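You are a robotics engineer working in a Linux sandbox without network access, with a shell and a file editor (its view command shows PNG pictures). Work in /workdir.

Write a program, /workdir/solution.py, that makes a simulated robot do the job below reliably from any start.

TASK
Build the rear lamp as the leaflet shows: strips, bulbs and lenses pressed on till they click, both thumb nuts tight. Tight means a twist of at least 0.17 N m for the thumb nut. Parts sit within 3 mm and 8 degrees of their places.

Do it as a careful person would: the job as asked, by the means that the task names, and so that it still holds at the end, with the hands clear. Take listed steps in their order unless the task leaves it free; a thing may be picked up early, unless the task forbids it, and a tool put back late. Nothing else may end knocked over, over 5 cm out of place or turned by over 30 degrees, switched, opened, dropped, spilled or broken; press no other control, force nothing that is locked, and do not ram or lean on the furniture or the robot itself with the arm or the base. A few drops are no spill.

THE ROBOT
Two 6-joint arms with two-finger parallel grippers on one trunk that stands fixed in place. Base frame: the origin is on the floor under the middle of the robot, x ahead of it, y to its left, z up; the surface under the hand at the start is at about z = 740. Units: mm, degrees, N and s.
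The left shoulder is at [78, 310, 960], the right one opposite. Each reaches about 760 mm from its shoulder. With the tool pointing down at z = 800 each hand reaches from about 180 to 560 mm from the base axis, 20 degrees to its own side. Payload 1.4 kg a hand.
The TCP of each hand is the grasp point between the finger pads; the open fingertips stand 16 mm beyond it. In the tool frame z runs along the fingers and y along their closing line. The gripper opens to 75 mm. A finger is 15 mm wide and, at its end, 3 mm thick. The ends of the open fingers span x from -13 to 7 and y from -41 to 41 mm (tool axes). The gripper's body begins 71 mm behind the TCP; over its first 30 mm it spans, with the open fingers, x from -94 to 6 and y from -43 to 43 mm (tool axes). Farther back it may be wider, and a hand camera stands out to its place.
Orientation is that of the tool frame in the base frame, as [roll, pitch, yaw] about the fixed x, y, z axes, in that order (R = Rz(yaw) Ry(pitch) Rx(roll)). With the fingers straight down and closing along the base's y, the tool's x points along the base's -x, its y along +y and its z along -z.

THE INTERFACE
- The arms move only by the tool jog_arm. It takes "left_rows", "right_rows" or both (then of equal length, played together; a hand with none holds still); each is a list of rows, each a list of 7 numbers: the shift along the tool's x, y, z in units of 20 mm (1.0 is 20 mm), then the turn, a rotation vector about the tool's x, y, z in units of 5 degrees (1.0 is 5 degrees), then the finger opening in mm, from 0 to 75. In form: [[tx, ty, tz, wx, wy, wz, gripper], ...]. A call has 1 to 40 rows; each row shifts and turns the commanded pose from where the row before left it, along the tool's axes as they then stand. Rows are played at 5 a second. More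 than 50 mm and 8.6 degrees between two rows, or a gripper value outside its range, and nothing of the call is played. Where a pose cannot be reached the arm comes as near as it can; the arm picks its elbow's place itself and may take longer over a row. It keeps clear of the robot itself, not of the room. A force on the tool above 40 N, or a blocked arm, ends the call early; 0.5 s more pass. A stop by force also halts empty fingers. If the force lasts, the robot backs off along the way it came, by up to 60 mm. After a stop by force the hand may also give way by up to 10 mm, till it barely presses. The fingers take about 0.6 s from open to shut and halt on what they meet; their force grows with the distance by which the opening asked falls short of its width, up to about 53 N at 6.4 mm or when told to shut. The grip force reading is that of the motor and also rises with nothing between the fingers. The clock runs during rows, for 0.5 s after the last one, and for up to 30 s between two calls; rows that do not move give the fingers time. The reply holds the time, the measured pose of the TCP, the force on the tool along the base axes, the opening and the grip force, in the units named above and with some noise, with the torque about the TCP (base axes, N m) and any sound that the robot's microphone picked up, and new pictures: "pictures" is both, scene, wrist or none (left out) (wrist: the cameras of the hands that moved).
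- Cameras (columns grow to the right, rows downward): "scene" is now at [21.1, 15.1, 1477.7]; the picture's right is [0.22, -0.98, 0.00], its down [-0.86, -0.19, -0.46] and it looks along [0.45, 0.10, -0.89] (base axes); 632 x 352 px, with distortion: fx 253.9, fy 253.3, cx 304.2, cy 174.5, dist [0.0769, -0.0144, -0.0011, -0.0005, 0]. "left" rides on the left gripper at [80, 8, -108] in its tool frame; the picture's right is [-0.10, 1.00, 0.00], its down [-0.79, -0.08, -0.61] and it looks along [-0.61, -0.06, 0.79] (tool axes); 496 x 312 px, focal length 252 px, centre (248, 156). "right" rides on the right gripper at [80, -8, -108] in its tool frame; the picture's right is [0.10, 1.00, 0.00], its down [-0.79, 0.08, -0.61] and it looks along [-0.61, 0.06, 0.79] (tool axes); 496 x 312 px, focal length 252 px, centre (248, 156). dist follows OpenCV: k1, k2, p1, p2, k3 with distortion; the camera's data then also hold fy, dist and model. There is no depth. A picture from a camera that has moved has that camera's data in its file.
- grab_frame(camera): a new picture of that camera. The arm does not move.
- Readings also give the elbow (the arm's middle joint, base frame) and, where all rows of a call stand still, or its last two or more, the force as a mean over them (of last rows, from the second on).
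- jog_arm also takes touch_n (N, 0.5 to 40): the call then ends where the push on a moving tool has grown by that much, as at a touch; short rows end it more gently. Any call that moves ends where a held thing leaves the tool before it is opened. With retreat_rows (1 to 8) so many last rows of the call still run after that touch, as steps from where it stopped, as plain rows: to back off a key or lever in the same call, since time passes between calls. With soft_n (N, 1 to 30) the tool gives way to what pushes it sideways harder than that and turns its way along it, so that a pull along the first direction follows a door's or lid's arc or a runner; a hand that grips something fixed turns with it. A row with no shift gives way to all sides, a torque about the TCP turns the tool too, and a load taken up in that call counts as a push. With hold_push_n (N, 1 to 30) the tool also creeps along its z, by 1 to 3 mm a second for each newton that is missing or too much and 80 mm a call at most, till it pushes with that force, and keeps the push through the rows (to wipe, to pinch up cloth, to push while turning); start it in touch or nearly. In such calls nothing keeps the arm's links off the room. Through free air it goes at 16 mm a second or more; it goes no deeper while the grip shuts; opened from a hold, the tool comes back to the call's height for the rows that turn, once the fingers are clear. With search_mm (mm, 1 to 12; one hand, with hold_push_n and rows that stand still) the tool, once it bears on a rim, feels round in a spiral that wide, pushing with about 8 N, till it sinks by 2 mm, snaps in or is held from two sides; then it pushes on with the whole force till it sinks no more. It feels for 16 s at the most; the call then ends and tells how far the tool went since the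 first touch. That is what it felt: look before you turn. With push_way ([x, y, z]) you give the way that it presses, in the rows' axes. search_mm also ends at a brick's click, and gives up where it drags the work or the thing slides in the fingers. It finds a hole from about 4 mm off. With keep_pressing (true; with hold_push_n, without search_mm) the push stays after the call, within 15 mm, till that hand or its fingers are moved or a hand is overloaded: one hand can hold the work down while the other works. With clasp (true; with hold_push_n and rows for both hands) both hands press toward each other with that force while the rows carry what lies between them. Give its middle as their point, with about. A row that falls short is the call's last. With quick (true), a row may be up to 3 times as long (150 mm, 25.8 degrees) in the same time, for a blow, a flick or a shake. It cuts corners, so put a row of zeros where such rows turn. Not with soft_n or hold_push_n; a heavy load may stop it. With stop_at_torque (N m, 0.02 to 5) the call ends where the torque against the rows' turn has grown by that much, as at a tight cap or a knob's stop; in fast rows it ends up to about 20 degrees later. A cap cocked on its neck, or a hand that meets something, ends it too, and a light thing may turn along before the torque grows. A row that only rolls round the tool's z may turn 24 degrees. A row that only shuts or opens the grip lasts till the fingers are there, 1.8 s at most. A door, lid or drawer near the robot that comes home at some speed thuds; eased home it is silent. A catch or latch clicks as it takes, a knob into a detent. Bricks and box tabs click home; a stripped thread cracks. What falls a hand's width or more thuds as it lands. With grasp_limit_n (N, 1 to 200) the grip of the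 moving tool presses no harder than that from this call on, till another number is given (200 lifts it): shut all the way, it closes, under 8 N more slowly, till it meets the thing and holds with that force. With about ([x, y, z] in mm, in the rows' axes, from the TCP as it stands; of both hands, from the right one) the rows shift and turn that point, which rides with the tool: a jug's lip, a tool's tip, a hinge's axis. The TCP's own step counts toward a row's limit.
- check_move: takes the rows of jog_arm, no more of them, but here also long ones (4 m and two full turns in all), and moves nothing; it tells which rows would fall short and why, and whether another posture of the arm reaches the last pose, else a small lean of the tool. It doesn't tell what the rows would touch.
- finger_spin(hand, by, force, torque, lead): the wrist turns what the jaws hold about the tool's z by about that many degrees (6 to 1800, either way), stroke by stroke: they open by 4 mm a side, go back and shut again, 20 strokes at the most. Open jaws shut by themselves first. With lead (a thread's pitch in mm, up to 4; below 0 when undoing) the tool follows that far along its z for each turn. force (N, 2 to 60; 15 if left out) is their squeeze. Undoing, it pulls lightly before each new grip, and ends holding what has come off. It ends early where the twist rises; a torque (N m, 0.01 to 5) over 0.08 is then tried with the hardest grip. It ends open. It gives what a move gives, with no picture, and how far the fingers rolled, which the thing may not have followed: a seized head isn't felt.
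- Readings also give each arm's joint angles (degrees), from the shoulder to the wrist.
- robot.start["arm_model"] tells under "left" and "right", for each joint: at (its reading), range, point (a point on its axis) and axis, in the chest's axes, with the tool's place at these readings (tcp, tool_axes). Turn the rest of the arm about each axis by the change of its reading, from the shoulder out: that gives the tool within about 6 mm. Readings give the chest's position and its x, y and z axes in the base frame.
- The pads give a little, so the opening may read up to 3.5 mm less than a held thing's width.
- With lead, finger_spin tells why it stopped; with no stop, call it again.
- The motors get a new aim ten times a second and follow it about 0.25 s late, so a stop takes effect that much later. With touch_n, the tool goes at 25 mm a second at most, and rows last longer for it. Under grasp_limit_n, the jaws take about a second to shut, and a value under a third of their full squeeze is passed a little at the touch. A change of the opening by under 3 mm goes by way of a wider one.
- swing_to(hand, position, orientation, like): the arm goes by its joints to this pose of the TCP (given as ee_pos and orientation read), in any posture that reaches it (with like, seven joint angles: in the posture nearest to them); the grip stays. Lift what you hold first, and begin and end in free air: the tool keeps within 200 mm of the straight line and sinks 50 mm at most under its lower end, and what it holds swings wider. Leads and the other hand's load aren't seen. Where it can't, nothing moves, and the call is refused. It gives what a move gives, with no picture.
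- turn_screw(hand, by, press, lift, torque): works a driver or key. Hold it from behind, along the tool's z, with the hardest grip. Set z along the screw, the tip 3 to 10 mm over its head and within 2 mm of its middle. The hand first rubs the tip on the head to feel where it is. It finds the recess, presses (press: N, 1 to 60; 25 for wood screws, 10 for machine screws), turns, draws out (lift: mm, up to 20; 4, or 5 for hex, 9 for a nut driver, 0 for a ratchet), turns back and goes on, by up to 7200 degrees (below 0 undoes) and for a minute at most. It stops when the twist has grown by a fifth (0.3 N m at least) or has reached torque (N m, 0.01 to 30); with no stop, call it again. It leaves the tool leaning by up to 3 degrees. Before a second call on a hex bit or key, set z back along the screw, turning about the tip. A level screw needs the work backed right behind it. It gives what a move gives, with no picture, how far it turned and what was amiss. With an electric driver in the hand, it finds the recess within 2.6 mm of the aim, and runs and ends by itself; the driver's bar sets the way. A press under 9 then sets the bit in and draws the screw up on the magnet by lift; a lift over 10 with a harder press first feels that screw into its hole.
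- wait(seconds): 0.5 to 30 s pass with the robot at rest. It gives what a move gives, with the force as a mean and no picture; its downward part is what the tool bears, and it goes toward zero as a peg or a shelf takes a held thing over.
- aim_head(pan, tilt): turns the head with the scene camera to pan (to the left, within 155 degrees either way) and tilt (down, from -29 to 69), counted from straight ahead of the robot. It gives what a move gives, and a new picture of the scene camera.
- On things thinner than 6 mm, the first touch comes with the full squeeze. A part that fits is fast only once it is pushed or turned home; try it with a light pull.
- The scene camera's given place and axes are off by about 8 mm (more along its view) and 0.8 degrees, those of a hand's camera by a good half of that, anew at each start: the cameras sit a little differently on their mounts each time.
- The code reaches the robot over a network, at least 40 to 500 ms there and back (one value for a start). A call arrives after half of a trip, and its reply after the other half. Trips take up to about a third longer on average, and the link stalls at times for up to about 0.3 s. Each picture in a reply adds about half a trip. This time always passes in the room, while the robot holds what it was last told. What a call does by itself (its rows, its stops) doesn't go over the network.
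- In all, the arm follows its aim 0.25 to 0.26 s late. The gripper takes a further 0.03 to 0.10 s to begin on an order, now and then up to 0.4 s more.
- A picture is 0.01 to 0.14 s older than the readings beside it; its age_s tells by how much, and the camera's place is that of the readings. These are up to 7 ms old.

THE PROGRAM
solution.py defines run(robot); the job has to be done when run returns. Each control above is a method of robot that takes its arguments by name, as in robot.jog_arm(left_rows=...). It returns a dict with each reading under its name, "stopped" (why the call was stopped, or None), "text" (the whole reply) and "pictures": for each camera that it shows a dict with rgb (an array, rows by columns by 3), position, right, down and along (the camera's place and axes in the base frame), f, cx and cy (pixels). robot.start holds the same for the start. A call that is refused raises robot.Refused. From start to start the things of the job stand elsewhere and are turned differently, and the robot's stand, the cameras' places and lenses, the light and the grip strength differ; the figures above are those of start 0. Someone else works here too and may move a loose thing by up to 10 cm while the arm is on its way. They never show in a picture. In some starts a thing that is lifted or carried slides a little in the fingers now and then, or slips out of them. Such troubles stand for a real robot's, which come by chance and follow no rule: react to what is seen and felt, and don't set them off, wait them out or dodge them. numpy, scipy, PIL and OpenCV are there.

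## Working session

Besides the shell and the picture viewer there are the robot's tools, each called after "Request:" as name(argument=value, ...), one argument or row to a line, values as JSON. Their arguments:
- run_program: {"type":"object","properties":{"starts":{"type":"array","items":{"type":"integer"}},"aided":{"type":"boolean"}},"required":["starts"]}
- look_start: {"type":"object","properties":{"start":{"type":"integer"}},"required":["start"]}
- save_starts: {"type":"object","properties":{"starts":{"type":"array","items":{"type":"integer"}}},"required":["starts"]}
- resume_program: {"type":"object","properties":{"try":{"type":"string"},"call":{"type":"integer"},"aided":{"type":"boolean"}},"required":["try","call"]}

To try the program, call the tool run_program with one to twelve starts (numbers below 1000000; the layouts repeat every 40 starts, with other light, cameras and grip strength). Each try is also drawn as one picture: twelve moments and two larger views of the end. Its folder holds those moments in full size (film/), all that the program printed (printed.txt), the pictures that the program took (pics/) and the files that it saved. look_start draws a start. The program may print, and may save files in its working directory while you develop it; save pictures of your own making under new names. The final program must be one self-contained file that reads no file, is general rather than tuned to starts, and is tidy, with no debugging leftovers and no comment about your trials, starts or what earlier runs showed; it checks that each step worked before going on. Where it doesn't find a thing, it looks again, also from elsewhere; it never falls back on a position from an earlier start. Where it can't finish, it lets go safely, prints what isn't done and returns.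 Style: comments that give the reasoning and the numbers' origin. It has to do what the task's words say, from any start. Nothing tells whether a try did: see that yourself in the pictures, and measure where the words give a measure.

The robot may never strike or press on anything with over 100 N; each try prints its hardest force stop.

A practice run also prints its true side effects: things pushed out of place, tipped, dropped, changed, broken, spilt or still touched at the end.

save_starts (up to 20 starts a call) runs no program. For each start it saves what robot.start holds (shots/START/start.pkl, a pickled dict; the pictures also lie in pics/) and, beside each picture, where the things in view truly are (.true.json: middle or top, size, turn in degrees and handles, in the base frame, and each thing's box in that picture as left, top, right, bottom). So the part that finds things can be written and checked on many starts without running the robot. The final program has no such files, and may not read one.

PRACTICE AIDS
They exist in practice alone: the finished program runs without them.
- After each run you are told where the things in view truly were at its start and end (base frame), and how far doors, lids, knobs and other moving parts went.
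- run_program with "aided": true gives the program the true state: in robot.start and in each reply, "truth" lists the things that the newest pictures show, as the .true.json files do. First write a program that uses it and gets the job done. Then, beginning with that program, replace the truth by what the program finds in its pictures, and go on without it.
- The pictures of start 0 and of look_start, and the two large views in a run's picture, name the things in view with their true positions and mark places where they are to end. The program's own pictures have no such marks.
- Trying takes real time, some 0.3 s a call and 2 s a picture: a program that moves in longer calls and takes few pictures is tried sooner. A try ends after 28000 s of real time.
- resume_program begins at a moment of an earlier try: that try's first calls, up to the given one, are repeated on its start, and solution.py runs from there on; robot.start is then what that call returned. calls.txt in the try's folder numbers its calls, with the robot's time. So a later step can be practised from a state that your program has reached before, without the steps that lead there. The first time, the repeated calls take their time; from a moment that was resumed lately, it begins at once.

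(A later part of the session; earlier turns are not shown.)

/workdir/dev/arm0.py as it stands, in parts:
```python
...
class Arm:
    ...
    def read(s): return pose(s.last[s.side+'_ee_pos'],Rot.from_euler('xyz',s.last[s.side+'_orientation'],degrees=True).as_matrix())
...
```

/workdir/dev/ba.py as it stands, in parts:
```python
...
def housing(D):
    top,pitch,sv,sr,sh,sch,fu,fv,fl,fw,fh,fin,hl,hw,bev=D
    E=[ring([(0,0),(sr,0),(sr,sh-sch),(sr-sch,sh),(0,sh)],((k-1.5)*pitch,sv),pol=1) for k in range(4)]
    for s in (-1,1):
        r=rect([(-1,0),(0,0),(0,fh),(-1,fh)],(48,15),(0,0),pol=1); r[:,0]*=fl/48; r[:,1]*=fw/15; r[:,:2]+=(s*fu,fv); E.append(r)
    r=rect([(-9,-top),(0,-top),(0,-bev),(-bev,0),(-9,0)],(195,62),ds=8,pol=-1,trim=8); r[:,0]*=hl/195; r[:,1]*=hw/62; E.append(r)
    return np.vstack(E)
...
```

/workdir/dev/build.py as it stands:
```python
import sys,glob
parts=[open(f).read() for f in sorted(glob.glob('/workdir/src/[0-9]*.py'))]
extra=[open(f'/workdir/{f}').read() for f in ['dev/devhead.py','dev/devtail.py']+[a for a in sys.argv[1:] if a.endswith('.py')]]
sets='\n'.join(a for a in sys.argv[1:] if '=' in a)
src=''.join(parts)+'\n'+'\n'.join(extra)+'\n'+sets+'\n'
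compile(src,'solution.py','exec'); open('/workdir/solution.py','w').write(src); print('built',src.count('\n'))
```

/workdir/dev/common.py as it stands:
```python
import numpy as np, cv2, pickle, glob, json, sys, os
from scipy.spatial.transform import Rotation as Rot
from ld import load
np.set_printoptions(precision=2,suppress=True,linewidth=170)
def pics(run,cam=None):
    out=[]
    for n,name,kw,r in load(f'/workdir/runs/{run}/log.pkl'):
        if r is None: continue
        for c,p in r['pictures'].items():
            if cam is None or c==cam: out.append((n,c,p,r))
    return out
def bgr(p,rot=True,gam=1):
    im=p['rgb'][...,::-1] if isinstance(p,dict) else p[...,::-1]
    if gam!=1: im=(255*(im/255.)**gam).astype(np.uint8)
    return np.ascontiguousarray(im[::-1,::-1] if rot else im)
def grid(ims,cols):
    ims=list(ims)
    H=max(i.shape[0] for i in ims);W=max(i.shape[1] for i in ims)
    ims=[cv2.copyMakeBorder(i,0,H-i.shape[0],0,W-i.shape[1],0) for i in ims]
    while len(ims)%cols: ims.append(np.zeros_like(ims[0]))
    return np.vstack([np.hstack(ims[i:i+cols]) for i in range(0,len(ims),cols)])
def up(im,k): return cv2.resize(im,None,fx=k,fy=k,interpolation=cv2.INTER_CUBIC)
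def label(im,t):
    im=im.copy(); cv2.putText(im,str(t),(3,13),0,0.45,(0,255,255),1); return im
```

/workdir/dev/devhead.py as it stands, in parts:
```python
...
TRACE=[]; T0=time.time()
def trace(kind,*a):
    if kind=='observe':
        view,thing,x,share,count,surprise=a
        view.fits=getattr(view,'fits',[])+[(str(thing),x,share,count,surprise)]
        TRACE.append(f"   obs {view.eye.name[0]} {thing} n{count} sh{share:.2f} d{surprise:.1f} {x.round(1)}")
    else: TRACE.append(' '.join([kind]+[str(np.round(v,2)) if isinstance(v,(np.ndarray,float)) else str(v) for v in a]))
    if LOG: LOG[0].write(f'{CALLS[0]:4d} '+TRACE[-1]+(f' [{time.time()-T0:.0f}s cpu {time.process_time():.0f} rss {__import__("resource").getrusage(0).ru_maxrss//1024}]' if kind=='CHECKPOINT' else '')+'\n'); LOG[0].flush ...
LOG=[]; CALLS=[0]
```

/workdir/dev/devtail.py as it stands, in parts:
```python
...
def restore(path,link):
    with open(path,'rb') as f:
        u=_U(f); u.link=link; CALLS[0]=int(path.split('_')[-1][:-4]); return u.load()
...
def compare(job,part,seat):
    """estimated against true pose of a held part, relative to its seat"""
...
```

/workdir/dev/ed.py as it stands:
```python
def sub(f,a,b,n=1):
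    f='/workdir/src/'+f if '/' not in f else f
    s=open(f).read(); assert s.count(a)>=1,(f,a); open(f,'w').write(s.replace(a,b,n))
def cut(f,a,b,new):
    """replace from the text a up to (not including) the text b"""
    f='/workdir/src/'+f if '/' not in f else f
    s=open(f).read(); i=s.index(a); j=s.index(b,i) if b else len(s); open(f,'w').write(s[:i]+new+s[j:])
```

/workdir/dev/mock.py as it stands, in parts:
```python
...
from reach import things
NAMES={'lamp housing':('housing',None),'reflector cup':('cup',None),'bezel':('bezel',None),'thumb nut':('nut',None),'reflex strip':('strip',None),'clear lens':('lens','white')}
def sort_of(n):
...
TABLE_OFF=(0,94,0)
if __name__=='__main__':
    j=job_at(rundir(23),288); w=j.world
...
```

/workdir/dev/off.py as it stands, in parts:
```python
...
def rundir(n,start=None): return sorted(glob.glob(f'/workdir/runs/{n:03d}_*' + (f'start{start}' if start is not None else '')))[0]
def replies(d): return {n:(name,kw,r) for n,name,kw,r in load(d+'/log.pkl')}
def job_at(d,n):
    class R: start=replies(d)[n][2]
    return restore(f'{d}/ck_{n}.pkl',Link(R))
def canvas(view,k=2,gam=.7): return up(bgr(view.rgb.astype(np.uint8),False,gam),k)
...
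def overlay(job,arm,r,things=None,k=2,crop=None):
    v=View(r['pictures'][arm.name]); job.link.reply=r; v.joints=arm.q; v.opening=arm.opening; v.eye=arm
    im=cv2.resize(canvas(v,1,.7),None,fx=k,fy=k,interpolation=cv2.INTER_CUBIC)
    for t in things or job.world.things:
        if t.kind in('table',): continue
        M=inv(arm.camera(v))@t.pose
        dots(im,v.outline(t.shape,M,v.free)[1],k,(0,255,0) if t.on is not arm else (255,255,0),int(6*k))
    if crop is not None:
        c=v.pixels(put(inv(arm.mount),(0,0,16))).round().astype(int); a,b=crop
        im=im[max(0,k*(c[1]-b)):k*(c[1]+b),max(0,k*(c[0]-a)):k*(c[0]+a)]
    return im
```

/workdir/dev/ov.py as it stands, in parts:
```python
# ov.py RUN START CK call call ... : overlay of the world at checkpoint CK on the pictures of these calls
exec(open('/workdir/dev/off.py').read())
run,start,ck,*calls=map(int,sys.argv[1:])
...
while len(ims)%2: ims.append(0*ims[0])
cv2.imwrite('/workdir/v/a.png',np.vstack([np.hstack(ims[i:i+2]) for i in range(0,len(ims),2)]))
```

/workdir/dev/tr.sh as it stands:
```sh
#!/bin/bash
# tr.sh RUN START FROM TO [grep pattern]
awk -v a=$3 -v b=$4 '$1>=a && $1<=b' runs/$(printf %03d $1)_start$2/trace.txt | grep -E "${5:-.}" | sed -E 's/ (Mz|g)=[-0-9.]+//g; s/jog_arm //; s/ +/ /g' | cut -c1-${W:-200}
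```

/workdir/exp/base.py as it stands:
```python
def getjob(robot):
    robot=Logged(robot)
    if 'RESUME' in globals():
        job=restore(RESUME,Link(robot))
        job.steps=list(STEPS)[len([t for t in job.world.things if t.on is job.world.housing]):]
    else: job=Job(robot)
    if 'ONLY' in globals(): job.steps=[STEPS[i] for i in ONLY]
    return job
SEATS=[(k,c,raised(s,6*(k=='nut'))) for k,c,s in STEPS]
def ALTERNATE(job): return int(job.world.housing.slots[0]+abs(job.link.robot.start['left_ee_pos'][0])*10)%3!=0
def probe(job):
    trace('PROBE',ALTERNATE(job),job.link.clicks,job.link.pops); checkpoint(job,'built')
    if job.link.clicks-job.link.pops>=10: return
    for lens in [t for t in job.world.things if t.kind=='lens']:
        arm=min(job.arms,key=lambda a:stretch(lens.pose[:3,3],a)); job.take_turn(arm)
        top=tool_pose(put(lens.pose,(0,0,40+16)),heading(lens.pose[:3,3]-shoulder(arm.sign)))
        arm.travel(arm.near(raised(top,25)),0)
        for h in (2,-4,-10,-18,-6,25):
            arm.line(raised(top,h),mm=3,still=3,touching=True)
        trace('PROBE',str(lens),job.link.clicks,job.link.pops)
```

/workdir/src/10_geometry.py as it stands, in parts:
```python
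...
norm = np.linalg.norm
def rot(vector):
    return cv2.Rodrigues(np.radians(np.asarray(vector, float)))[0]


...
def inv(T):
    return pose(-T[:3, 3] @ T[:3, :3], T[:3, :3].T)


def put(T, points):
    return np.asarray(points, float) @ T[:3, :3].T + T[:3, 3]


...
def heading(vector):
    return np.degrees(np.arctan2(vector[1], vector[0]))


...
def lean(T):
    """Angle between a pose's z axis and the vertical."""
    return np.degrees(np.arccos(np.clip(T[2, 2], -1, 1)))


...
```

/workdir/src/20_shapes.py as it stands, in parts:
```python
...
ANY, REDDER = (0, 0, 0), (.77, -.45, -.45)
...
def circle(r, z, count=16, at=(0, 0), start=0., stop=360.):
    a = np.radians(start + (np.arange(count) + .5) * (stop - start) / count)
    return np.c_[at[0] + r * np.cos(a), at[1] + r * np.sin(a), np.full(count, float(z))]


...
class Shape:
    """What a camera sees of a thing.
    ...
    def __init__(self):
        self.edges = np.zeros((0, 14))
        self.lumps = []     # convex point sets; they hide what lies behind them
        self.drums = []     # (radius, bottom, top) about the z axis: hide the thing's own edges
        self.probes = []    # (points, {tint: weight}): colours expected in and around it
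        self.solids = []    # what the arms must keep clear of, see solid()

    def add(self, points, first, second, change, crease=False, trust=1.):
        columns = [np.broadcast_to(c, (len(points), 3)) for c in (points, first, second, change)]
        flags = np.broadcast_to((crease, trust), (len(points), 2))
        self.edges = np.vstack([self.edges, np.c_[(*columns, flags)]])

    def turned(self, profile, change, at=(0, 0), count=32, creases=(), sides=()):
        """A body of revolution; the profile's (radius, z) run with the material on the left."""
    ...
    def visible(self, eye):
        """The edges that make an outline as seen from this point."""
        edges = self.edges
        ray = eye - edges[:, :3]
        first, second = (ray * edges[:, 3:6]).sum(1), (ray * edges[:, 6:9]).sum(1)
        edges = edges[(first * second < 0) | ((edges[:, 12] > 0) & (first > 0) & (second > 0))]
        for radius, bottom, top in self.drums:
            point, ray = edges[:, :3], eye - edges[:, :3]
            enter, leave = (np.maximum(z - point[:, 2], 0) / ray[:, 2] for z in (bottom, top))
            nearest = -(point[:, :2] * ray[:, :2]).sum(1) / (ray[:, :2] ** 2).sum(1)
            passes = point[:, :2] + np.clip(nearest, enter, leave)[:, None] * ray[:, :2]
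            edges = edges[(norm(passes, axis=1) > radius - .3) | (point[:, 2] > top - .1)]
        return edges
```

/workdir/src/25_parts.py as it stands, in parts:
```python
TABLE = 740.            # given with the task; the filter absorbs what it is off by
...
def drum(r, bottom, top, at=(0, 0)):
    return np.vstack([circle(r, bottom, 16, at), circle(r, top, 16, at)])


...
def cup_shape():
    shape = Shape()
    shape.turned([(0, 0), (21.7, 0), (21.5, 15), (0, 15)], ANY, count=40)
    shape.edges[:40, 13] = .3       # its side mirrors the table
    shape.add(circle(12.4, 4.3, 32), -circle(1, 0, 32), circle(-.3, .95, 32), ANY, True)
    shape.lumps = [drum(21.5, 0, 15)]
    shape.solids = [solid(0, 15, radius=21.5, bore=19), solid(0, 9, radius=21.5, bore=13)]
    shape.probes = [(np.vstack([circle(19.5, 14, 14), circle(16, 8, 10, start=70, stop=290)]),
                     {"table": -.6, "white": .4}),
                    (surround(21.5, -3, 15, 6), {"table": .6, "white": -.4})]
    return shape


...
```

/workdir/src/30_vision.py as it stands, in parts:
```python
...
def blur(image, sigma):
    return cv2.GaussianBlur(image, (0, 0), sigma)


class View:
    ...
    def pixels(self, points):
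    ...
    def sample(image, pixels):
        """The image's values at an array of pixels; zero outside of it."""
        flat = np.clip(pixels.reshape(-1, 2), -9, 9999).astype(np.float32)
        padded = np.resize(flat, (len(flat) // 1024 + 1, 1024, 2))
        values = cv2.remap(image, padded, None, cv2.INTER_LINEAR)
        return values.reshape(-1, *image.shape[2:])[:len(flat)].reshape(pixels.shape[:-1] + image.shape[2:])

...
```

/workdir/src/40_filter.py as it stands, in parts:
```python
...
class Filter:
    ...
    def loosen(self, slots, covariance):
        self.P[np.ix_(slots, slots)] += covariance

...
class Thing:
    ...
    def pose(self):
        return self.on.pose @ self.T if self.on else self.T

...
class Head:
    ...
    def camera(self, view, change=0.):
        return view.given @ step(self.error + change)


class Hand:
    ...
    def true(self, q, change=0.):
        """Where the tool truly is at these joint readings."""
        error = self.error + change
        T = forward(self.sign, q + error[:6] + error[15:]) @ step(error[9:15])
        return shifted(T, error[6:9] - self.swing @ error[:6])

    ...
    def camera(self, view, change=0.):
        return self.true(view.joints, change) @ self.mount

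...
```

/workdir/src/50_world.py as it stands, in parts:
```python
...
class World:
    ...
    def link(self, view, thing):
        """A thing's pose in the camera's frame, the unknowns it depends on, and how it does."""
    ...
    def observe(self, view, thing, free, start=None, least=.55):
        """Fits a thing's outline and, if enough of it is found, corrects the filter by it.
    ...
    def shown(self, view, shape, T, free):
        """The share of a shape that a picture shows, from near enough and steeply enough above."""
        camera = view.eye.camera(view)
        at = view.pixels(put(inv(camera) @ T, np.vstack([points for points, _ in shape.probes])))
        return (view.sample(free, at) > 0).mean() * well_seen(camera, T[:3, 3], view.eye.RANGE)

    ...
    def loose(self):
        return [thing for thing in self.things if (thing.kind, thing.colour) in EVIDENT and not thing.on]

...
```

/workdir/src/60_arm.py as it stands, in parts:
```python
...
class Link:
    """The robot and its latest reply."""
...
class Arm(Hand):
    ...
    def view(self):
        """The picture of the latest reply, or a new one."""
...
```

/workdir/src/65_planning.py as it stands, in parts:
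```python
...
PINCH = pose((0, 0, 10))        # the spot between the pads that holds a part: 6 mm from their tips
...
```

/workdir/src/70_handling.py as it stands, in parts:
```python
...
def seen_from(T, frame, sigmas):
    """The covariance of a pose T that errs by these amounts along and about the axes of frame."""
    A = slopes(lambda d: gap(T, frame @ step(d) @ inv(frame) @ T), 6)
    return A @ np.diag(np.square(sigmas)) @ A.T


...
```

```bash
cd /workdir; python dev/build.py exp/base.py; dev/tr.sh 29 139 124 127 | grep -vE "lens|bulb|nut|bezel|rack"| cut -c1-110; cat > /tmp/a.py <<'E'
exec(open('/workdir/dev/off.py').read())
ims=[]
for st,ck,calls in ((139,123,(125,126,127)),(124,146,(165,166,167))):
    d=rundir(29,st); R=replies(d); job=job_at(d,ck)
    for n in calls:
        r=R[n][2]; name=list(r['pictures'])[0]; arm=job.arms[name=='right']
        im=overlay(job,arm,r,k=2); ims.append(cv2.resize(im,(560,352),interpolation=cv2.INTER_AREA))
cv2.imwrite('/workdir/v/a.png',np.vstack([np.hstack(ims[:3]),np.hstack(ims[3:])]))
E
python /tmp/a.py
```

```text
built 2168
 124 l 17 t=313.5 p=[81.0, 534.6, 977.9] F=[-0.2, 2.8, 1.4] o=50.9
 125 r 8 t=315.8 p=[501.2, -167.0, 904.7] F=[-4.1, -0.7, -1.9] o=57.0
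 125 obs r housing n182 sh0.85 d1.3 [ 1.1 0.9 -0.4 0.1 -0.1 -0.2]
 125 recognise cup None [ 559.05 -157.76] 0.76 0.67
 125 obs r cup n72 sh0.65 d0.4 [ 0.1 0.2 -0. 0. -0. 0. ]
 125 recognise cup None [ 621.51 -386.08] 0.84 0.83
 125 obs r cup n55 sh0.84 d1.6 [-0.2 0.1 -0.8 0.1 0. -0. ]
 126 r 5 t=317.6 p=[510.7, -164.8, 811.7] F=[2.3, -0.2, -1.0] o=57.0
 126 obs r housing n78 sh0.74 d1.0 [-0.7 -0.2 1.2 0. 0.2 0.1]
 126 obs r cup n72 sh0.52 d0.5 [ 0. -0.1 0.1 -0. -0. -0. ]
 127 r 4 t=319.3 p=[537.0, -156.8, 783.7] F=[-2.3, -1.0, 1.5] o=57.0
 127 obs r housing n29 sh0.67 d0.9 [ 0.4 -0.3 -0.7 -0. -0.1 0. ]
 127 obs r cup n72 sh0.44 d0.8 [ 0. -0.1 0.2 -0. -0.1 -0. ]
 127 TROUBLE the cup doesn't show clearly
```

View /workdir/v/a.png

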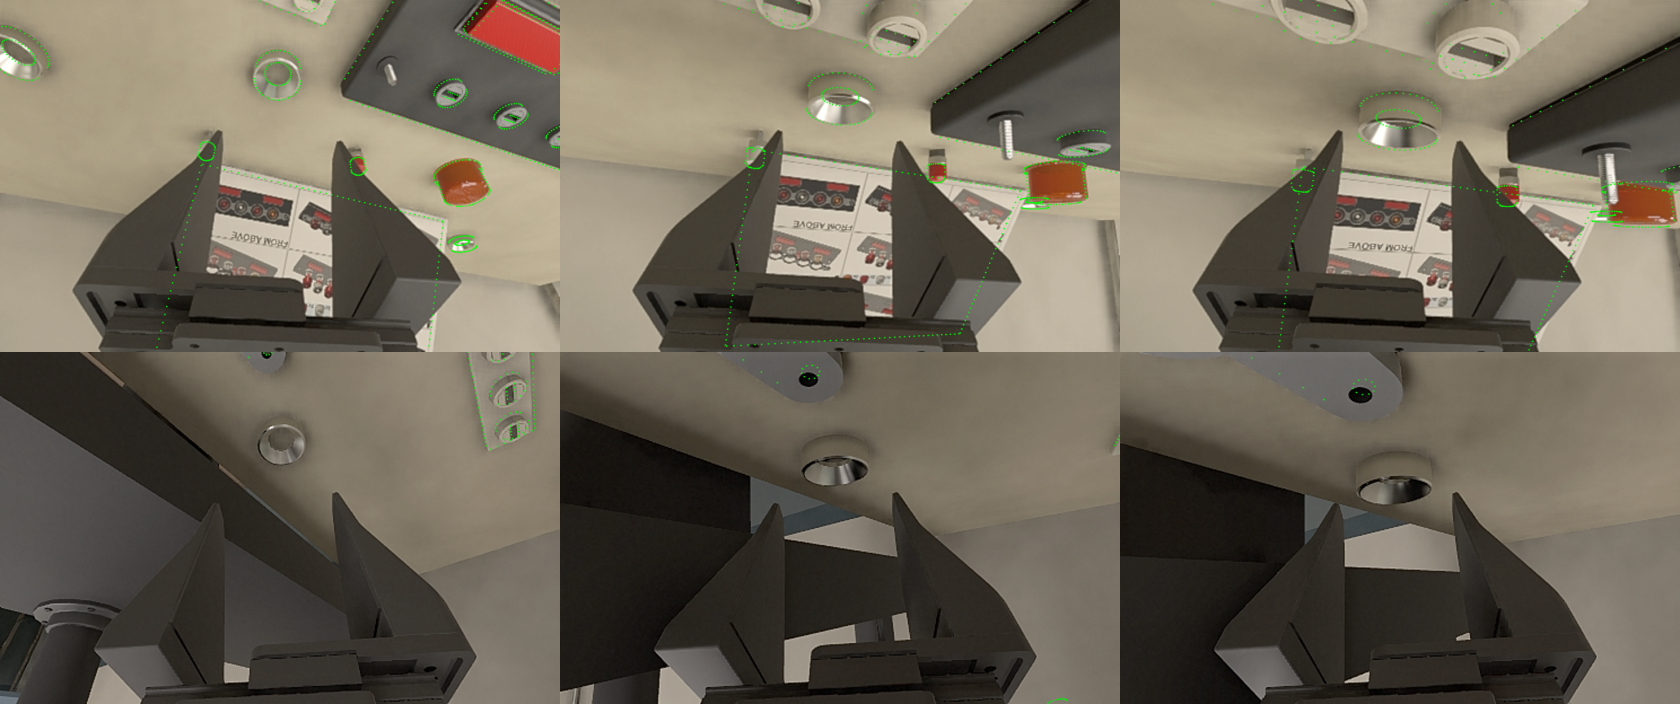

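```bash
cd /workdir; dev/tr.sh 29 124 115 134 | grep -vE "lens|bulb|nut|bezel|rack|strip|recogn"| cut -c1-150; grep -E "TROUBLE|plan|CHECKPOINT" runs/029_start145/trace.txt | cut -c1-90 | tr -s ' ' | awk '{printf "%s; ", $0} END {print ""}' | sed 's/CHECKPOINT/CK/g; s/\[[0-9]*s cpu [0-9]* rss [0-9]*\]//g' | cut -c1-1200
```

```text
 115 l 3 t=210.0 p=[390.4, 287.8, 831.6] F=[-0.2, 0.9, -1.3] o=51.3
 115 obs l housing n157 sh0.95 d0.9 [ 0.4 0.6 0. 0.1 0. -0.1]
 115 obs l cup n72 sh0.59 d2.0 [-0.8 -0.7 -0.1 0. -0. 0. ]
 115 CHECKPOINT cup on [208s cpu 14 rss 124]
 115 plan cup right direct 40.0 [ 552.5 -204.87 739.91]
 116 l 12 t=214.0 p=[85.7, 507.7, 977.9] F=[0.5, 0.1, -1.1] o=51.3
 117 r 7 t=216.0 p=[493.9, -223.2, 896.4] F=[-2.0, -1.2, 0.8] o=57.3
 117 obs r housing n0 sh0.00 d0.0 [0. 0. 0. 0. 0. 0.]
 117 obs r cup n72 sh0.71 d1.1 [-0.4 0.1 -0.1 0. 0. -0.1]
 118 r 5 t=217.8 p=[506.6, -220.8, 793.2] F=[1.8, 0.6, -1.6] o=57.3
 118 obs r housing n0 sh0.00 d0.0 [0. 0. 0. 0. 0. 0.]
 118 obs r cup n72 sh0.57 d1.8 [-0.2 -1.9 -0.8 -0.3 0. -0.2]
 119 r 4 t=219.3 p=[531.8, -213.9, 764.2] F=[-2.8, -0.8, 1.5] o=57.3
 119 obs r housing n0 sh0.00 d0.0 [0. 0. 0. 0. 0. 0.]
 119 obs r cup n72 sh0.66 d1.2 [-0.8 -0.7 -1.2 -0.2 0.2 -0. ]
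 120 r 5 t=220.9 p=[543.8, -210.8, 748.5] F=[-2.15, -0.85, 0.88] o=57.3
 120 at grip [-0.52 0.47 -0.37 -0.09 -0.19 -0.11]
 121 r 2 {'grasp_limit_n': 30} t=222.5 p=[545.0, -210.3, 748.8] F=[-0.75, -0.42, 1.36] o=42.7
 122 r 2 t=223.5 p=[545.8, -210.0, 760.6] F=[-0.3, -0.6, -1.0] o=42.7
 123 r 2 t=224.4 p=[538.5, -212.1, 780.4] F=[2.8, 0.0, -2.4] o=42.7
 124 r 20 t=229.1 p=[409.3, 194.4, 815.2] F=[-0.4, -1.4, 0.0] o=42.7
 124 obs r housing n147 sh0.90 d3.1 [-3.5 1.7 3.7 0.2 0.6 -0.4]
 124 obs r cup n72 sh0.50 d0.6 [ 0. 0.2 -0.6 0.1 0.2 -0.2]
 124 obs r cup n72 sh0.52 d0.3 [-0.2 0.2 -0.5 0.1 0.2 -0.2]
 125 r 4 t=230.6 p=[411.5, 198.1, 792.8] F=[0.1, -1.5, 0.5] o=42.7
 125 obs r housing n152 sh0.86 d1.6 [-1.1 0.9 1.1 0. 0.2 -0.1]
 125 obs r cup n72 sh0.50 d0.7 [-2.1 -0.2 0.2 0.3 0.3 -0.4]
 125 obs r cup n72 sh0.55 d0.5 [-1.6 -0.1 0.1 0.2 0.2 -0.3]
 125 CHECKPOINT cup over [226s cpu 16 rss 124]
 125 COMPARE cup [ 3.13 -2.8 1.12] 0.0
 126 r 4 t=232.1 p=[412.1, 199.8, 787.4] F=[-0.06, 0.72, 0.16] o=42.7
 127 r 5 t=233.6 p=[413.9, 200.9, 786.7] F=[-1.91, -1.97, 2.53] o=42.7
 127 lower 7.6 [ 2.19 0.16 10.75 0.23 -0.63 -0.19] 2.53
 128 r 5 t=235.2 p=[414.6, 202.9, 785.8] F=[-0.07, -0.09, 5.11] o=42.7
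 128 lower 3.6 [ 4.25 1.11 10.08 0.28 -1.35 -0.21] 5.11
 129 r 3 {'hold_push_n': 6, 'search_mm': 4} t=252.3 p=[421.8, 208.1, 780.4] F=[-0.29, -0.05, 9.08] o=42.7 the right tool went since the first touch: [
 129 felt [14.46 0.29 6.98 2.63 -8.24 0.72] 9.08 False
 130 r 2 t=253.3 p=[422.1, 206.8, 781.5] F=[-0.1, 3.1, 7.0] o=42.7
 131 r 2 t=254.3 p=[420.4, 201.1, 782.6] F=[-0.1, 2.4, 5.7] o=42.7
 132 r 3 t=255.4 p=[413.2, 193.9, 785.2] F=[-0.3, 0.8, 6.4] o=42.7
 132 obs r housing n143 sh0.85 d2.4 [ 2. -0.1 -1.8 -0.1 -0.4 -0. ]
 132 obs r cup n67 sh0.51 d1.9 [ 0.7 0. -0.4 -1.4 4.5 0.2]
 132 obs r cup n62 sh0.43 d3.7 [ 1.8 0.3 15.4 -1.4 2.9 0.6]
 132 CHECKPOINT cup over [255s cpu 16 rss 124]
 132 COMPARE cup [ 3.3 -2.39 0.44] 0.0
 133 r 4 t=256.9 p=[412.2, 194.5, 784.6] F=[0.13, 0.2, 6.44] o=42.7
 134 r 6 t=258.6 p=[410.9, 196.0, 783.9] F=[0.34, 0.19, 11.79] o=42.7
 134 lower 7.6 [-1.6 -0.2 9.86 -0.32 0.51 -0.12] 11.79
 70 CK begun ;  70 plan strip left direct 0.0 [327.51 71.31 740.26];  78 CK strip over ;  85 CK strip on ;  85 plan strip left drag 47.0 [502.65 788.37 740.07] [403.06 704.81 740.07];  98 plan strip left direct 10.0 [411.18 707.79 740.6 ];  106 CK strip over ;  113 CK strip on ;  113 plan cup left direct 30.0 [557.95 626.89 739.77];  121 CK cup over ;  131 CK cup on ;  131 plan cup left direct 0.0 [388.51 -69.15 739.1 ];  139 CK cup over ;  149 CK cup on ;  149 plan cup left direct 40.0 [ 556.94 -117.59 739.2 ];  152 TROUBLE the cup doesn't show clearly;  154 plan cup left direct 40.0 [ 556.98 -117.61 739.13];  157 TROUBLE the cup doesn't show clearly;  159 plan cup left direct 40.0 [ 556.88 -117.69 739.22];  168 CK cup over ;  177 CK cup on ;  177 plan cup left drag 54.0 [651.02 689.09 739.98] [551.44 605.53 739.98];  178 TROUBLE the cup isn't where it was;  181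 plan cup left drag 54.0 [651.65 688.15 739.99] [552.07 604.59 739.99];  182 TROUBLE the cup isn't where it was;  182 TROUBLE the cup is out of the hands' reach;  182 TROUBLE the cup is out of the hands' reach;  182 TROUBLE the cup is out of the hands' reach;  182 TROUBLE the cup is out of the hands' reach;  182 TROUBLE the
```

```bash
cd /workdir; cat > /tmp/a.py <<'E'
exec(open('/workdir/dev/off.py').read())
ims=[]
for st,ck in ((124,125),(145,168),(139,114),(124,87)):
    d=rundir(29,st); R=replies(d); job=job_at(d,ck)
    r=R[ck][2]; name=list(r['pictures'])[0]; arm=job.arms[name=='right']
    a=overlay(job,arm,r,k=4,crop=(50,45)); b=overlay(job,arm,r,things=[job.world.table],k=4,crop=(50,45))
    ims.append(np.vstack([a,b]))
cv2.imwrite('/workdir/v/a.png',np.hstack(ims))
E
python /tmp/a.py
```

```text
(no output)
```

View /workdir/v/a.png

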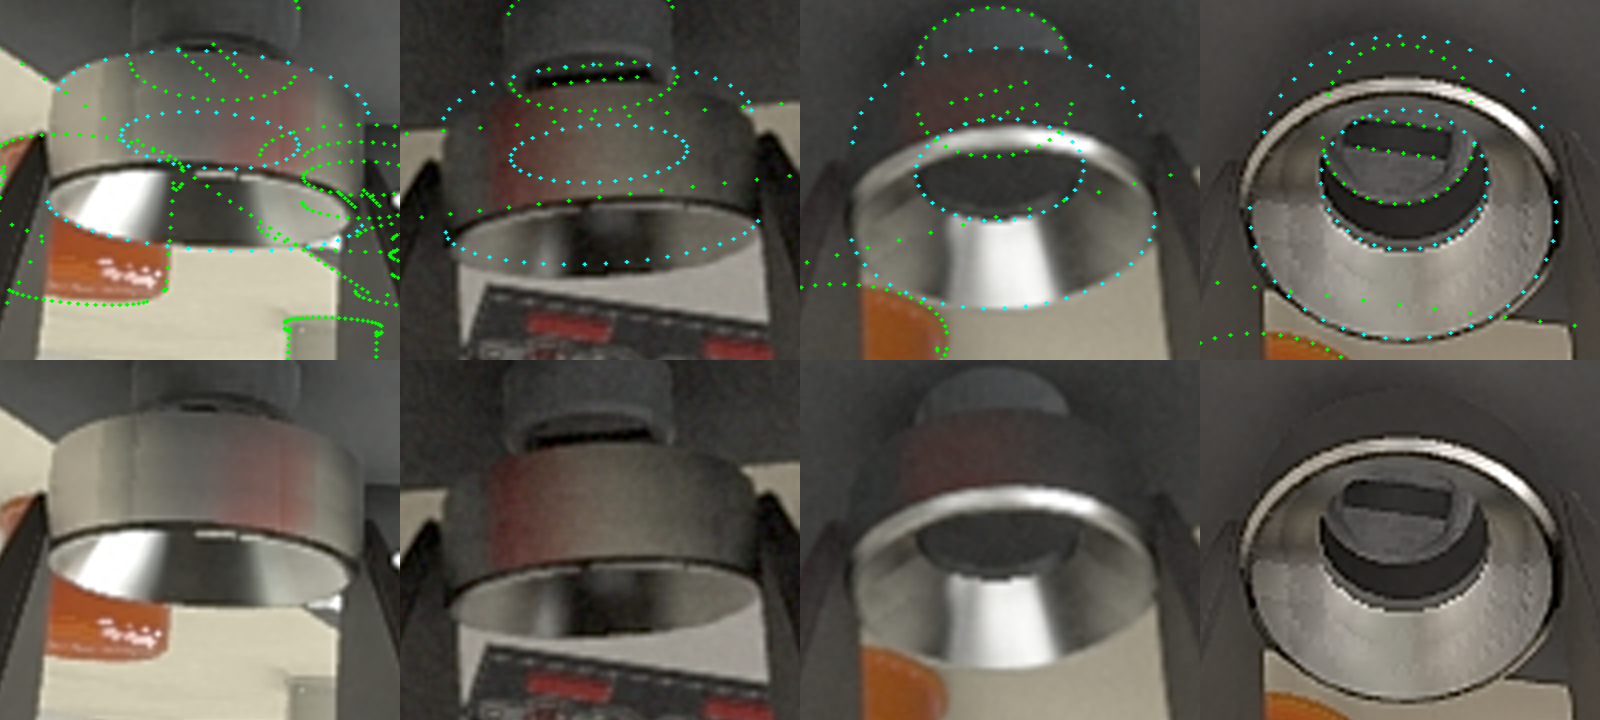

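```bash
cd /workdir; cat > /tmp/e.py <<'E'
exec(open('/workdir/dev/ed.py').read())
sub('20_shapes.py','''        self.probes = [] ''','''        self.mouths = []    # (radius, z) of a hollow's mouth: what lies inside shows only through it
        self.probes = [] ''')
sub('20_shapes.py','''> top - .1)]
''','''> top - .1)]
        for radius, z in self.mouths:
            point, ray = edges[:, :3], eye - edges[:, :3]
            passes = point[:, :2] + ray[:, :2] * (z - point[:, 2:]) / ray[:, 2:]
            edges = edges[(norm(passes, axis=1) < radius) | (norm(point[:, :2], axis=1) > radius)]
''')
cut('25_parts.py','''    shape.turned([(0, 0), (21.7, 0), (21.5, 15)''','''    shape.lumps = [drum(21.5''','''    shape.turned([(0, 0), (21.7, 0), (21.7, 14), (20.6, 15), (12.4, 4.3)], ANY, count=40)
    shape.edges[:40, 13] = .3       # its side mirrors the table
    shape.add(circle(12.4, 4.3, 32), -circle(1, 0, 32), circle(-.3, .95, 32), ANY, True)
    shape.mouths = [(20, 15)]
''')
E
python /tmp/e.py; python dev/build.py exp/base.py; cat > dev/t49.py <<'E'
from off import *
def old():
    shape = Shape()
    shape.turned([(0, 0), (21.7, 0), (21.5, 15), (0, 15)], ANY, count=40)
    shape.edges[:40, 13] = .3
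    shape.add(circle(12.4, 4.3, 32), -circle(1, 0, 32), circle(-.3, .95, 32), ANY, True)
    return shape
def new(a=14,b=20.6,c=15,tr=.3):
    shape = Shape()
    shape.turned([(0, 0), (21.7, 0), (21.7, a), (b, c), (12.4, 4.3)], ANY, count=40)
    shape.edges[:40, 13] = tr
    shape.add(circle(12.4, 4.3, 32), -circle(1, 0, 32), circle(-.3, .95, 32), ANY, True)
    shape.mouths=[(20,15)]
    return shape
V={'old':old(),'new':new(),'b':new(14.3,21,15),'c':new(14.5,20.6,15.4),'d':new(13.6,20.3,15),'e':new(tr=1)}
import copy
rows=[]
for d in sorted(glob.glob('/workdir/runs/029_*')):
    R=replies(d)
    for l in open(d+'/trace.txt'):
        if 'CHECKPOINT cup over' in l:
            n=int(l[:4]); row=[]
            for k,S in V.items():
                class RR: start=R[n][2]
                job=restore(f'{d}/ck_{n}.pkl',Link(RR)); w=job.world
                H=[t for m in range(n+1) for t in R[m][2].get('truth') or [] if t['name']=='lamp housing'][-1]
                job.trueH=pose((*H['centre'][:2],TABLE),(0,0,H['yaw']))
                arm=[a for a in job.arms if a.held][0]; part=arm.held; part.shape=S
                v=arm.view(); w.filter.loosen(part.slots, seen_from(part.T, PINCH, 2*np.array([1, .1, 1, .2, 1, 1])))
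                ok=w.observe(v,part,v.inner,least=.3); sh=v.fits[-1][2]
                checkpoint=lambda *a:0
                import off; off.checkpoint=lambda *a:0
                del TRACE[:]; compare(job,part,None)
                if not TRACE: break
                e=np.array(TRACE[-1].split('[')[1].split(']')[0].split(),float)
                # in the frame of the tool's heading
                h=heading((inv(w.housing.T)@arm.pose)[:3,1])-90; e=rot((0,0,-h))@e
                row.append([*e,sh])
            else: rows.append((round(180-lean(inv(part.T)),-1),row))
for t in sorted({t for t,_ in rows}):
    A=np.array([r for tt,r in rows if tt==t]); print('tilt',t,len(A))
    for i,k in enumerate(V): print('  ',k,A[:,i].mean(0).round(2),A[:,i].std(0).round(2))
E
cd dev; OMP_NUM_THREADS=1 python t49.py
```

```text
built 2174
tilt 0.0 5
   old [ 0.4  -0.39 -2.19  0.69] [2.46 0.49 2.56 0.09]
   new [ 0.24 -0.36 -1.44  0.66] [1.28 0.44 1.9  0.06]
   b [ 0.63 -0.4  -2.1   0.67] [1.18 0.44 1.69 0.07]
   c [ 0.13 -0.36 -1.8   0.64] [2.39 0.48 2.54 0.1 ]
   d [ 0.28 -0.33 -1.23  0.67] [0.6  0.44 1.39 0.04]
   e [ 0.17 -0.35 -1.31  0.59] [1.39 0.45 2.07 0.05]
tilt 10.0 7
   old [ 0.24  0.14 -1.63  0.63] [1.34 0.59 1.89 0.08]
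   new [-0.4   0.26 -0.37  0.62] [1.02 0.57 0.74 0.07]
   b [-0.06  0.26 -0.91  0.61] [1.41 0.57 1.67 0.09]
   c [-0.12  0.25 -0.79  0.63] [1.18 0.57 1.35 0.08]
   d [-0.65  0.22 -0.2   0.64] [0.84 0.59 0.72 0.07]
   e [-1.2   0.25  0.39  0.61] [1.16 0.59 1.11 0.09]
tilt 20.0 4
   old [ 2.45 -0.07 -1.5   0.56] [1.82 0.49 0.76 0.02]
   new [ 0.22 -0.07 -0.18  0.66] [2.15 0.5  1.45 0.02]
   b [ 1.62 -0.03 -1.34  0.63] [1.68 0.52 0.96 0.06]
   c [ 1.37  0.01 -1.2   0.66] [1.67 0.38 0.79 0.02]
   d [-0.05  0.03 -0.09  0.63] [1.9  0.4  1.14 0.06]
   e [-1.8  -0.03  1.03  0.67] [0.28 0.52 0.61 0.03]
tilt 30.0 3
   old [4.03 0.77 7.42 0.46] [2.67 0.8  6.53 0.05]
   new [-0.94  0.38 -0.29  0.65] [1.59 0.63 0.84 0.1 ]
   b [-0.25  0.4  -0.61  0.66] [0.82 0.65 0.49 0.09]
   c [ 0.47  0.31 -1.19  0.64] [1.68 0.79 0.89 0.1 ]
   d [-2.13  0.31  0.21  0.64] [1.15 0.75 0.63 0.09]
   e [2.39 0.68 3.09 0.53] [2.52 1.08 5.84 0.1 ]
tilt 40.0 2
   old [-2.38  0.34  0.3   0.53] [1.83 0.55 0.98 0.02]
   new [-2.38  0.1   0.29  0.84] [0.19 0.15 0.38 0.02]
   b [-2.34  0.16  0.28  0.84] [0.33 0.32 0.42 0.04]
   c [-2.29  0.19 -0.1   0.78] [0.42 0.17 0.24 0.06]
   d [-2.96  0.24  0.49  0.82] [0.25 0.14 0.43 0.01]
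   e [-2.62  0.07  0.43  0.82] [0.42 0.2  0.45 0.02]
tilt 50.0 3
   old [-4.16  0.16 10.16  0.34] [2.41 1.01 5.96 0.07]
   new [-1.22  0.37  5.45  0.76] [3.79 0.43 6.14 0.17]
   b [-0.75  0.41  5.23  0.75] [2.81 0.41 6.4  0.18]
   c [-2.33  0.02  0.6   0.83] [0.1  0.62 0.67 0.04]
   d [-1.28  0.35  5.54  0.77] [4.14 0.4  6.   0.14]
   e [-0.84  0.37  5.41  0.78] [4.61 0.42 5.91 0.14]
```

```bash
cd /workdir; cat runs/0[12]*/trace.txt | grep -E "jog_arm|wait" | sed -E 's/.* g=[-0-9.]+//' | grep -v '^\s*$' | sed -E 's/[-0-9.]+/#/g' | cut -c1-170 | sort | uniq -c | sort -rn | head -20; for s in 156 130; do echo == $s; grep -E "TROUBLE|plan|CHECKPOINT|things" runs/029_start$s/trace.txt | cut -c1-90 | tr -s ' ' | awk '{printf "%s; ", $0} END {print ""}' | sed 's/CHECKPOINT/CK/g; s/\[[0-9]*s cpu [0-9]* rss [0-9]*\]//g' | cut -c1-1300; done
```

```text
     42  heard: snap
     13  left hand out of reach, approached as far as the arm can: row # (row #: the arm would meet the robot's body; short by # mm and # degrees)
      7  left hand out of reach, approached as far as the arm can: row # (row #: the arm would meet the other arm; short by # mm and # degrees)
      5  the left tool went since the first touch: [#, #, #] stopped in row # (left hand): it sank and bears again, or is held from two sides; the commanded pose is now the measu
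      5  stopped in row # (left hand): the force on the tool passed its limit at # N (the readings are from after the stop); the commanded pose is now the measured one
      4  the right tool went since the first touch: [#, #, #]
      4  heard: pop
      3  the right tool went since the first touch: [#, #, #] stopped in row # (right hand): it sank and bears again, or is held from two sides; the commanded pose is now the mea
      2  stopped in row # (left hand): the torque grew by the amount asked; the commanded pose is now the measured one
      1  the left tool went since the first touch: [#, #, #] heard: snap stopped in row # (left hand): it sank and bears again, or is held from two sides; the commanded pose is n
      1  stopped in row # (left hand): the arm was blocked; the commanded pose is now the measured one
      1  right hand out of reach, approached as far as the arm can: row # (row #: the arm would meet the robot's body; short by # mm and # degrees)
      1  heard: snap, snap
      1  heard: snap stopped in row # (right hand): the force on the tool passed its limit at # N (the readings are from after the stop); the commanded pose is now the measured o
      1  heard: pop, pop, pop stopped in row # (left hand): the torque grew by the amount asked; the commanded pose is now the measured one
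      1  heard: pop, pop
== 156
 71 things [('bezel', 4, [312.0, 264.0, 741.0]), ('cup', 4, [576.0, 93.0, 739.0]), ('red ;  71 CK begun ;  71 plan strip left direct 0.0 [371.97 509.58 740.45];  73 TROUBLE the strip isn't where it was;  76 plan strip left direct 10.0 [ 378.98 -101.72 740.57];  84 CK strip over ;  91 CK strip on ;  91 plan strip left direct 0.0 [442.4 573.34 739.96];  99 CK strip over ;  106 CK strip on ;  106 plan cup left direct 20.0 [616.57 399.41 739.32];  114 CK cup over ;  124 CK cup on ;  124 plan cup left direct 20.0 [576.17 92.89 738.86];  132 CK cup over ;  141 CK cup on ;  141 plan cup left direct 10.0 [517.27 530.03 739.34];  149 CK cup over ;  158 CK cup on ;  158 plan cup left direct 30.0 [ 387.39 -200.82 739.89];  166 CK cup over ;  176 CK cup on ;  176 plan orange bulb left direct 30.0 [402.35 -9.87 740.82];  185 CK orange bulb over ;  194 CK orange bulb on ;  194 plan red bulb left direct 30.0 [285.76 21.53 741.13];  203 CK red bulb over ;  212 CK red bulb on ;  212 plan white bulb left direct 30.0 [545.09 22.95 740.19];  221 CK white bulb over ;  229 CK white bulb on ;  229 plan red bulb right direct 30.0 [ 626.8 -159.14 739.85];  239 CK red bulb over ;  246 CK red bulb on ;  291 TROUBLE no orange lens is to be seen;  336 TROUBLE no orange lens is to be seen;  380 TROUBLE no ora
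== 130
 75 things [('bezel', 4, [274.0, 207.0, 741.0]), ('nut', 4, [540.0, 185.0, 739.0]), ('red;  75 CK begun ;  75 plan strip left direct 20.0 [501.21 654.93 739.56];  83 CK strip over ;  90 CK strip on ;  90 plan strip left direct 20.0 [ 329.26 -165.84 740.05];  98 CK strip over ;  105 CK strip on ;  105 plan cup left direct 10.0 [578.2 346.07 739.99];  113 CK cup over ;  123 CK cup on ;  123 plan cup left direct 10.0 [524.52 543.89 739.83];  131 CK cup over ;  140 CK cup on ;  140 plan cup left direct 0.0 [247.65 -29.76 740.1 ];  148 CK cup over ;  158 CK cup on ;  158 plan cup right direct 30.0 [ 388.27 -307.6 739.83];  167 CK cup over ;  177 CK cup on ;  177 plan orange bulb left direct 40.0 [ 546.29 -106.93 739.44];  188 CK orange bulb over ;  197 CK orange bulb on ;  197 plan red bulb left direct 30.0 [321.82 121.95 740.88];  206 CK red bulb over ;  214 CK red bulb on ;  214 plan white bulb left direct 30.0 [344.7 205.39 740.63];  223 CK white bulb over ;  231 CK white bulb on ;  281 TROUBLE no red bulb is to be seen;  332 TROUBLE no red bulb is to be seen;  384 TROUBLE no red bulb is to be seen;  435 TROUBLE no red bulb is to be seen;  487 TROUBLE no red bulb is to be seen;  539 TROUBLE no red bulb is to be seen;  591 TROUBLE no red bulb is to be seen; 
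```

```bash
cd /workdir; sed -i 's/(21.7, 14), (20.6, 15)/(21.7, 13.8), (20.45, 15)/' src/25_parts.py; python dev/build.py exp/base.py; cat > dev/t50.py <<'E'
# pictures of a run that show a given place best
from off import *
def best(run,st,ck,P,count=3,lo=0,hi=9999):
    d=rundir(run,st); R=replies(d); job=job_at(d,ck); out=[]
    for n,(name,kw,r) in R.items():
        for cam,p in r['pictures'].items():
            if cam=='scene' or not lo<=n<=hi or 'left_ee_pos' not in r: continue
            arm=job.arms[cam=='right']; job.link.reply=r; C=arm.true(arm.q)@arm.mount; x,y,z=put(inv(C),P)
            if z>0 and abs(x)<.9*z and -.55*z<y<.3*z: out.append((norm([x,y,z]),n,cam,np.array([x/z*252+248,y/z*252+156]),(C[2,3]-P[2])/norm([x,y,z])))
    return d,R,job,sorted(out,key=lambda o:o[0])[:count]
if __name__=='__main__':
    ims=[]
    for a in ((29,130,75,(292,254,757),3,0,75),(29,156,71,(701,676,760),3,0,300)):
        d,R,job,out=best(*a)
        for dist,n,cam,u,s in out:
            im=overlay(job,job.arms[cam=='right'],R[n][2],k=2); cv2.circle(im,tuple((2*u).astype(int).tolist()),45,(255,0,255),1); im=cv2.resize(im,(560,352),interpolation=cv2.INTER_AREA)
            cv2.putText(im,f'{n} d{dist:.0f} s{s:.2f}',(4,14),0,.5,(0,255,255),1); ims.append(im)
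    cv2.imwrite('/workdir/v/a.png',np.vstack([np.hstack(ims[:3]),np.hstack(ims[3:])]))
E
cd dev; python t50.py
```

```text
built 2174
```

View /workdir/v/a.png

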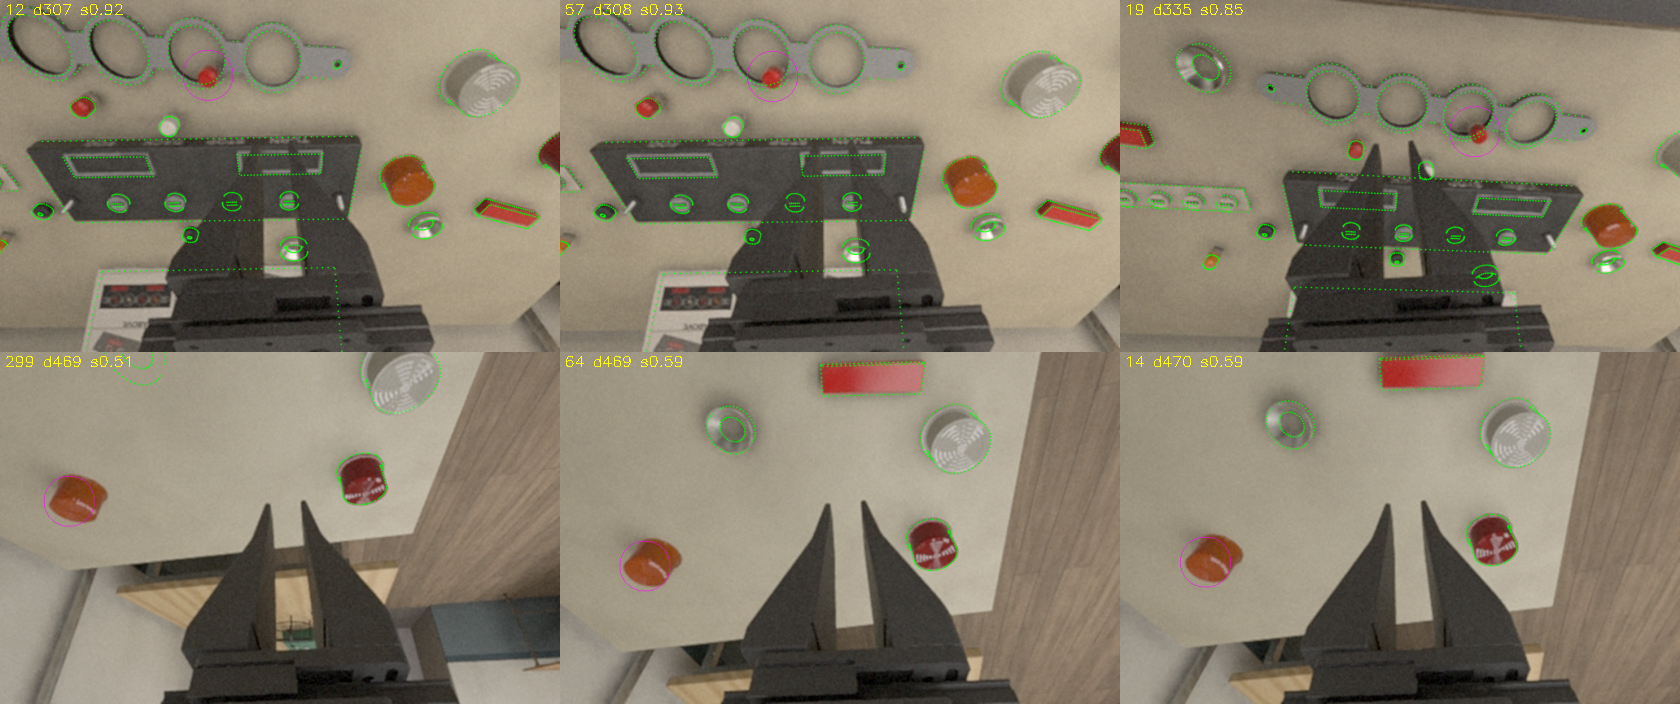

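```bash
cd /workdir; dev/tr.sh 29 156 238 246 | grep -vE "obs|recogn"| cut -c1-190; cat > /tmp/a.py <<'E'
exec(open('/workdir/dev/off.py').read())
for d in sorted(glob.glob('/workdir/runs/029_*')):
    cks=sorted(int(f.split('_')[-1][:-4]) for f in glob.glob(d+'/ck_*.pkl'))
    if not cks: continue
    R=replies(d)
    class RR: start=R[cks[0]][2]
    job=restore(f'{d}/ck_{cks[0]}.pkl',Link(RR)); w=job.world; A={'bulb':[],'bezel':[],'lens':[]}
    for n in range(8,cks[0]):
        r=R[n][2]
        for cam in r['pictures']:
            if cam=='scene': continue
            job.link.reply=r; arm=job.arms[cam=='right']; v=arm.view(); L=np.log(blur(v.rgb,.8)+6).mean(2)
            for t in w.loose():
                if (t.kind=='bezel' or t.colour=='white') and w.shown(v,t.shape,t.T,v.free)>.9:
                    C=inv(arm.camera(v))@t.T; a=v.sample(L,v.pixels(put(C,t.shape.probes[0][0]))); b=v.sample(L,v.pixels(put(C,t.shape.probes[1][0]))); tb=v.sample(v.tints['table'],v.pixels(put(C,t.shape.probes[1][0])))
                    if (tb>.5).sum()>3: A[t.kind].append(np.median(a)-np.median(b[tb>.5]))
    print(d[-3:],{k:np.percentile(a,[0,50,100]).round(2).tolist() for k,a in A.items() if a})
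E
python /tmp/a.py
```

```text
 238 r 7 t=577.0 p=[468.1, 142.2, 849.6] F=[-3.7, -4.1, -1.7] o=16.8
 239 r 4 t=579.0 p=[472.6, 147.9, 822.7] F=[2.1, 1.4, 0.8] o=16.8
 239 CHECKPOINT red bulb over [486s cpu 43 rss 124]
 239 COMPARE red bulb [-0.05 -2.41 1.05] 2.57
 240 r 4 t=580.9 p=[476.3, 153.6, 820.1] F=[-2.03, -1.36, 1.17] o=16.8
 241 r 8 t=582.7 p=[472.9, 150.8, 811.2] F=[-11.6, -11.9, 5.7] o=16.8 heard: snap stopped in row 5 (right hand): the force on the tool passed its limit at 40 N (the readings are from after t
 242 wait l 0 {'seconds': 0.6} t=584.1 p=[81.3, 530.0, 978.0] F=[0.06, -0.02, 0.07] o=25.5
 242 lower 8 [ 2.57 -0.72 1.94 -0.66 -1.05 -0.83] 3.43
 243 r 2 t=585.4 p=[472.9, 150.6, 811.6] F=[-2.1, -1.6, 2.8] o=16.8
 244 r 3 t=587.0 p=[473.5, 151.0, 810.4] F=[-1.48, -1.47, 0.36] o=25.8
 245 r 2 t=588.6 p=[463.9, 146.7, 827.1] F=[4.1, 6.4, -1.8] o=25.8
 246 r 3 t=590.0 p=[449.0, 142.1, 853.4] F=[3.8, 5.0, 0.7] o=25.8
 246 CHECKPOINT red bulb on [497s cpu 43 rss 124]
124 {'bulb': [-0.18, 0.59, 0.74], 'bezel': [-0.06, -0.05, -0.05], 'lens': [0.08, 0.1, 0.13]}
127 {'bulb': [0.23, 0.26, 0.3], 'bezel': [-0.11, -0.08, -0.05], 'lens': [-0.12, -0.0, 0.02]}
130 {'bulb': [-0.14, 0.39, 0.63], 'bezel': [-0.13, -0.07, -0.06], 'lens': [-0.02, 0.03, 0.08]}
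139 {'bulb': [0.36, 0.39, 0.4], 'bezel': [-0.38, -0.06, -0.02], 'lens': [-0.02, 0.04, 0.12]}
145 {'bulb': [0.28, 0.42, 0.54], 'bezel': [-0.24, -0.08, -0.04], 'lens': [-0.2, 0.03, 0.08]}
147 {'bulb': [0.21, 0.26, 0.41], 'bezel': [0.0, 0.0, 0.0], 'lens': [-0.0, 0.07, 0.15]}
156 {'bulb': [0.24, 0.36, 0.43], 'bezel': [-0.35, -0.12, -0.07], 'lens': [-0.08, 0.04, 0.08]}
159 {'bulb': [0.12, 0.26, 0.43], 'bezel': [-0.1, -0.1, -0.1], 'lens': [0.09, 0.12, 0.15]}
```

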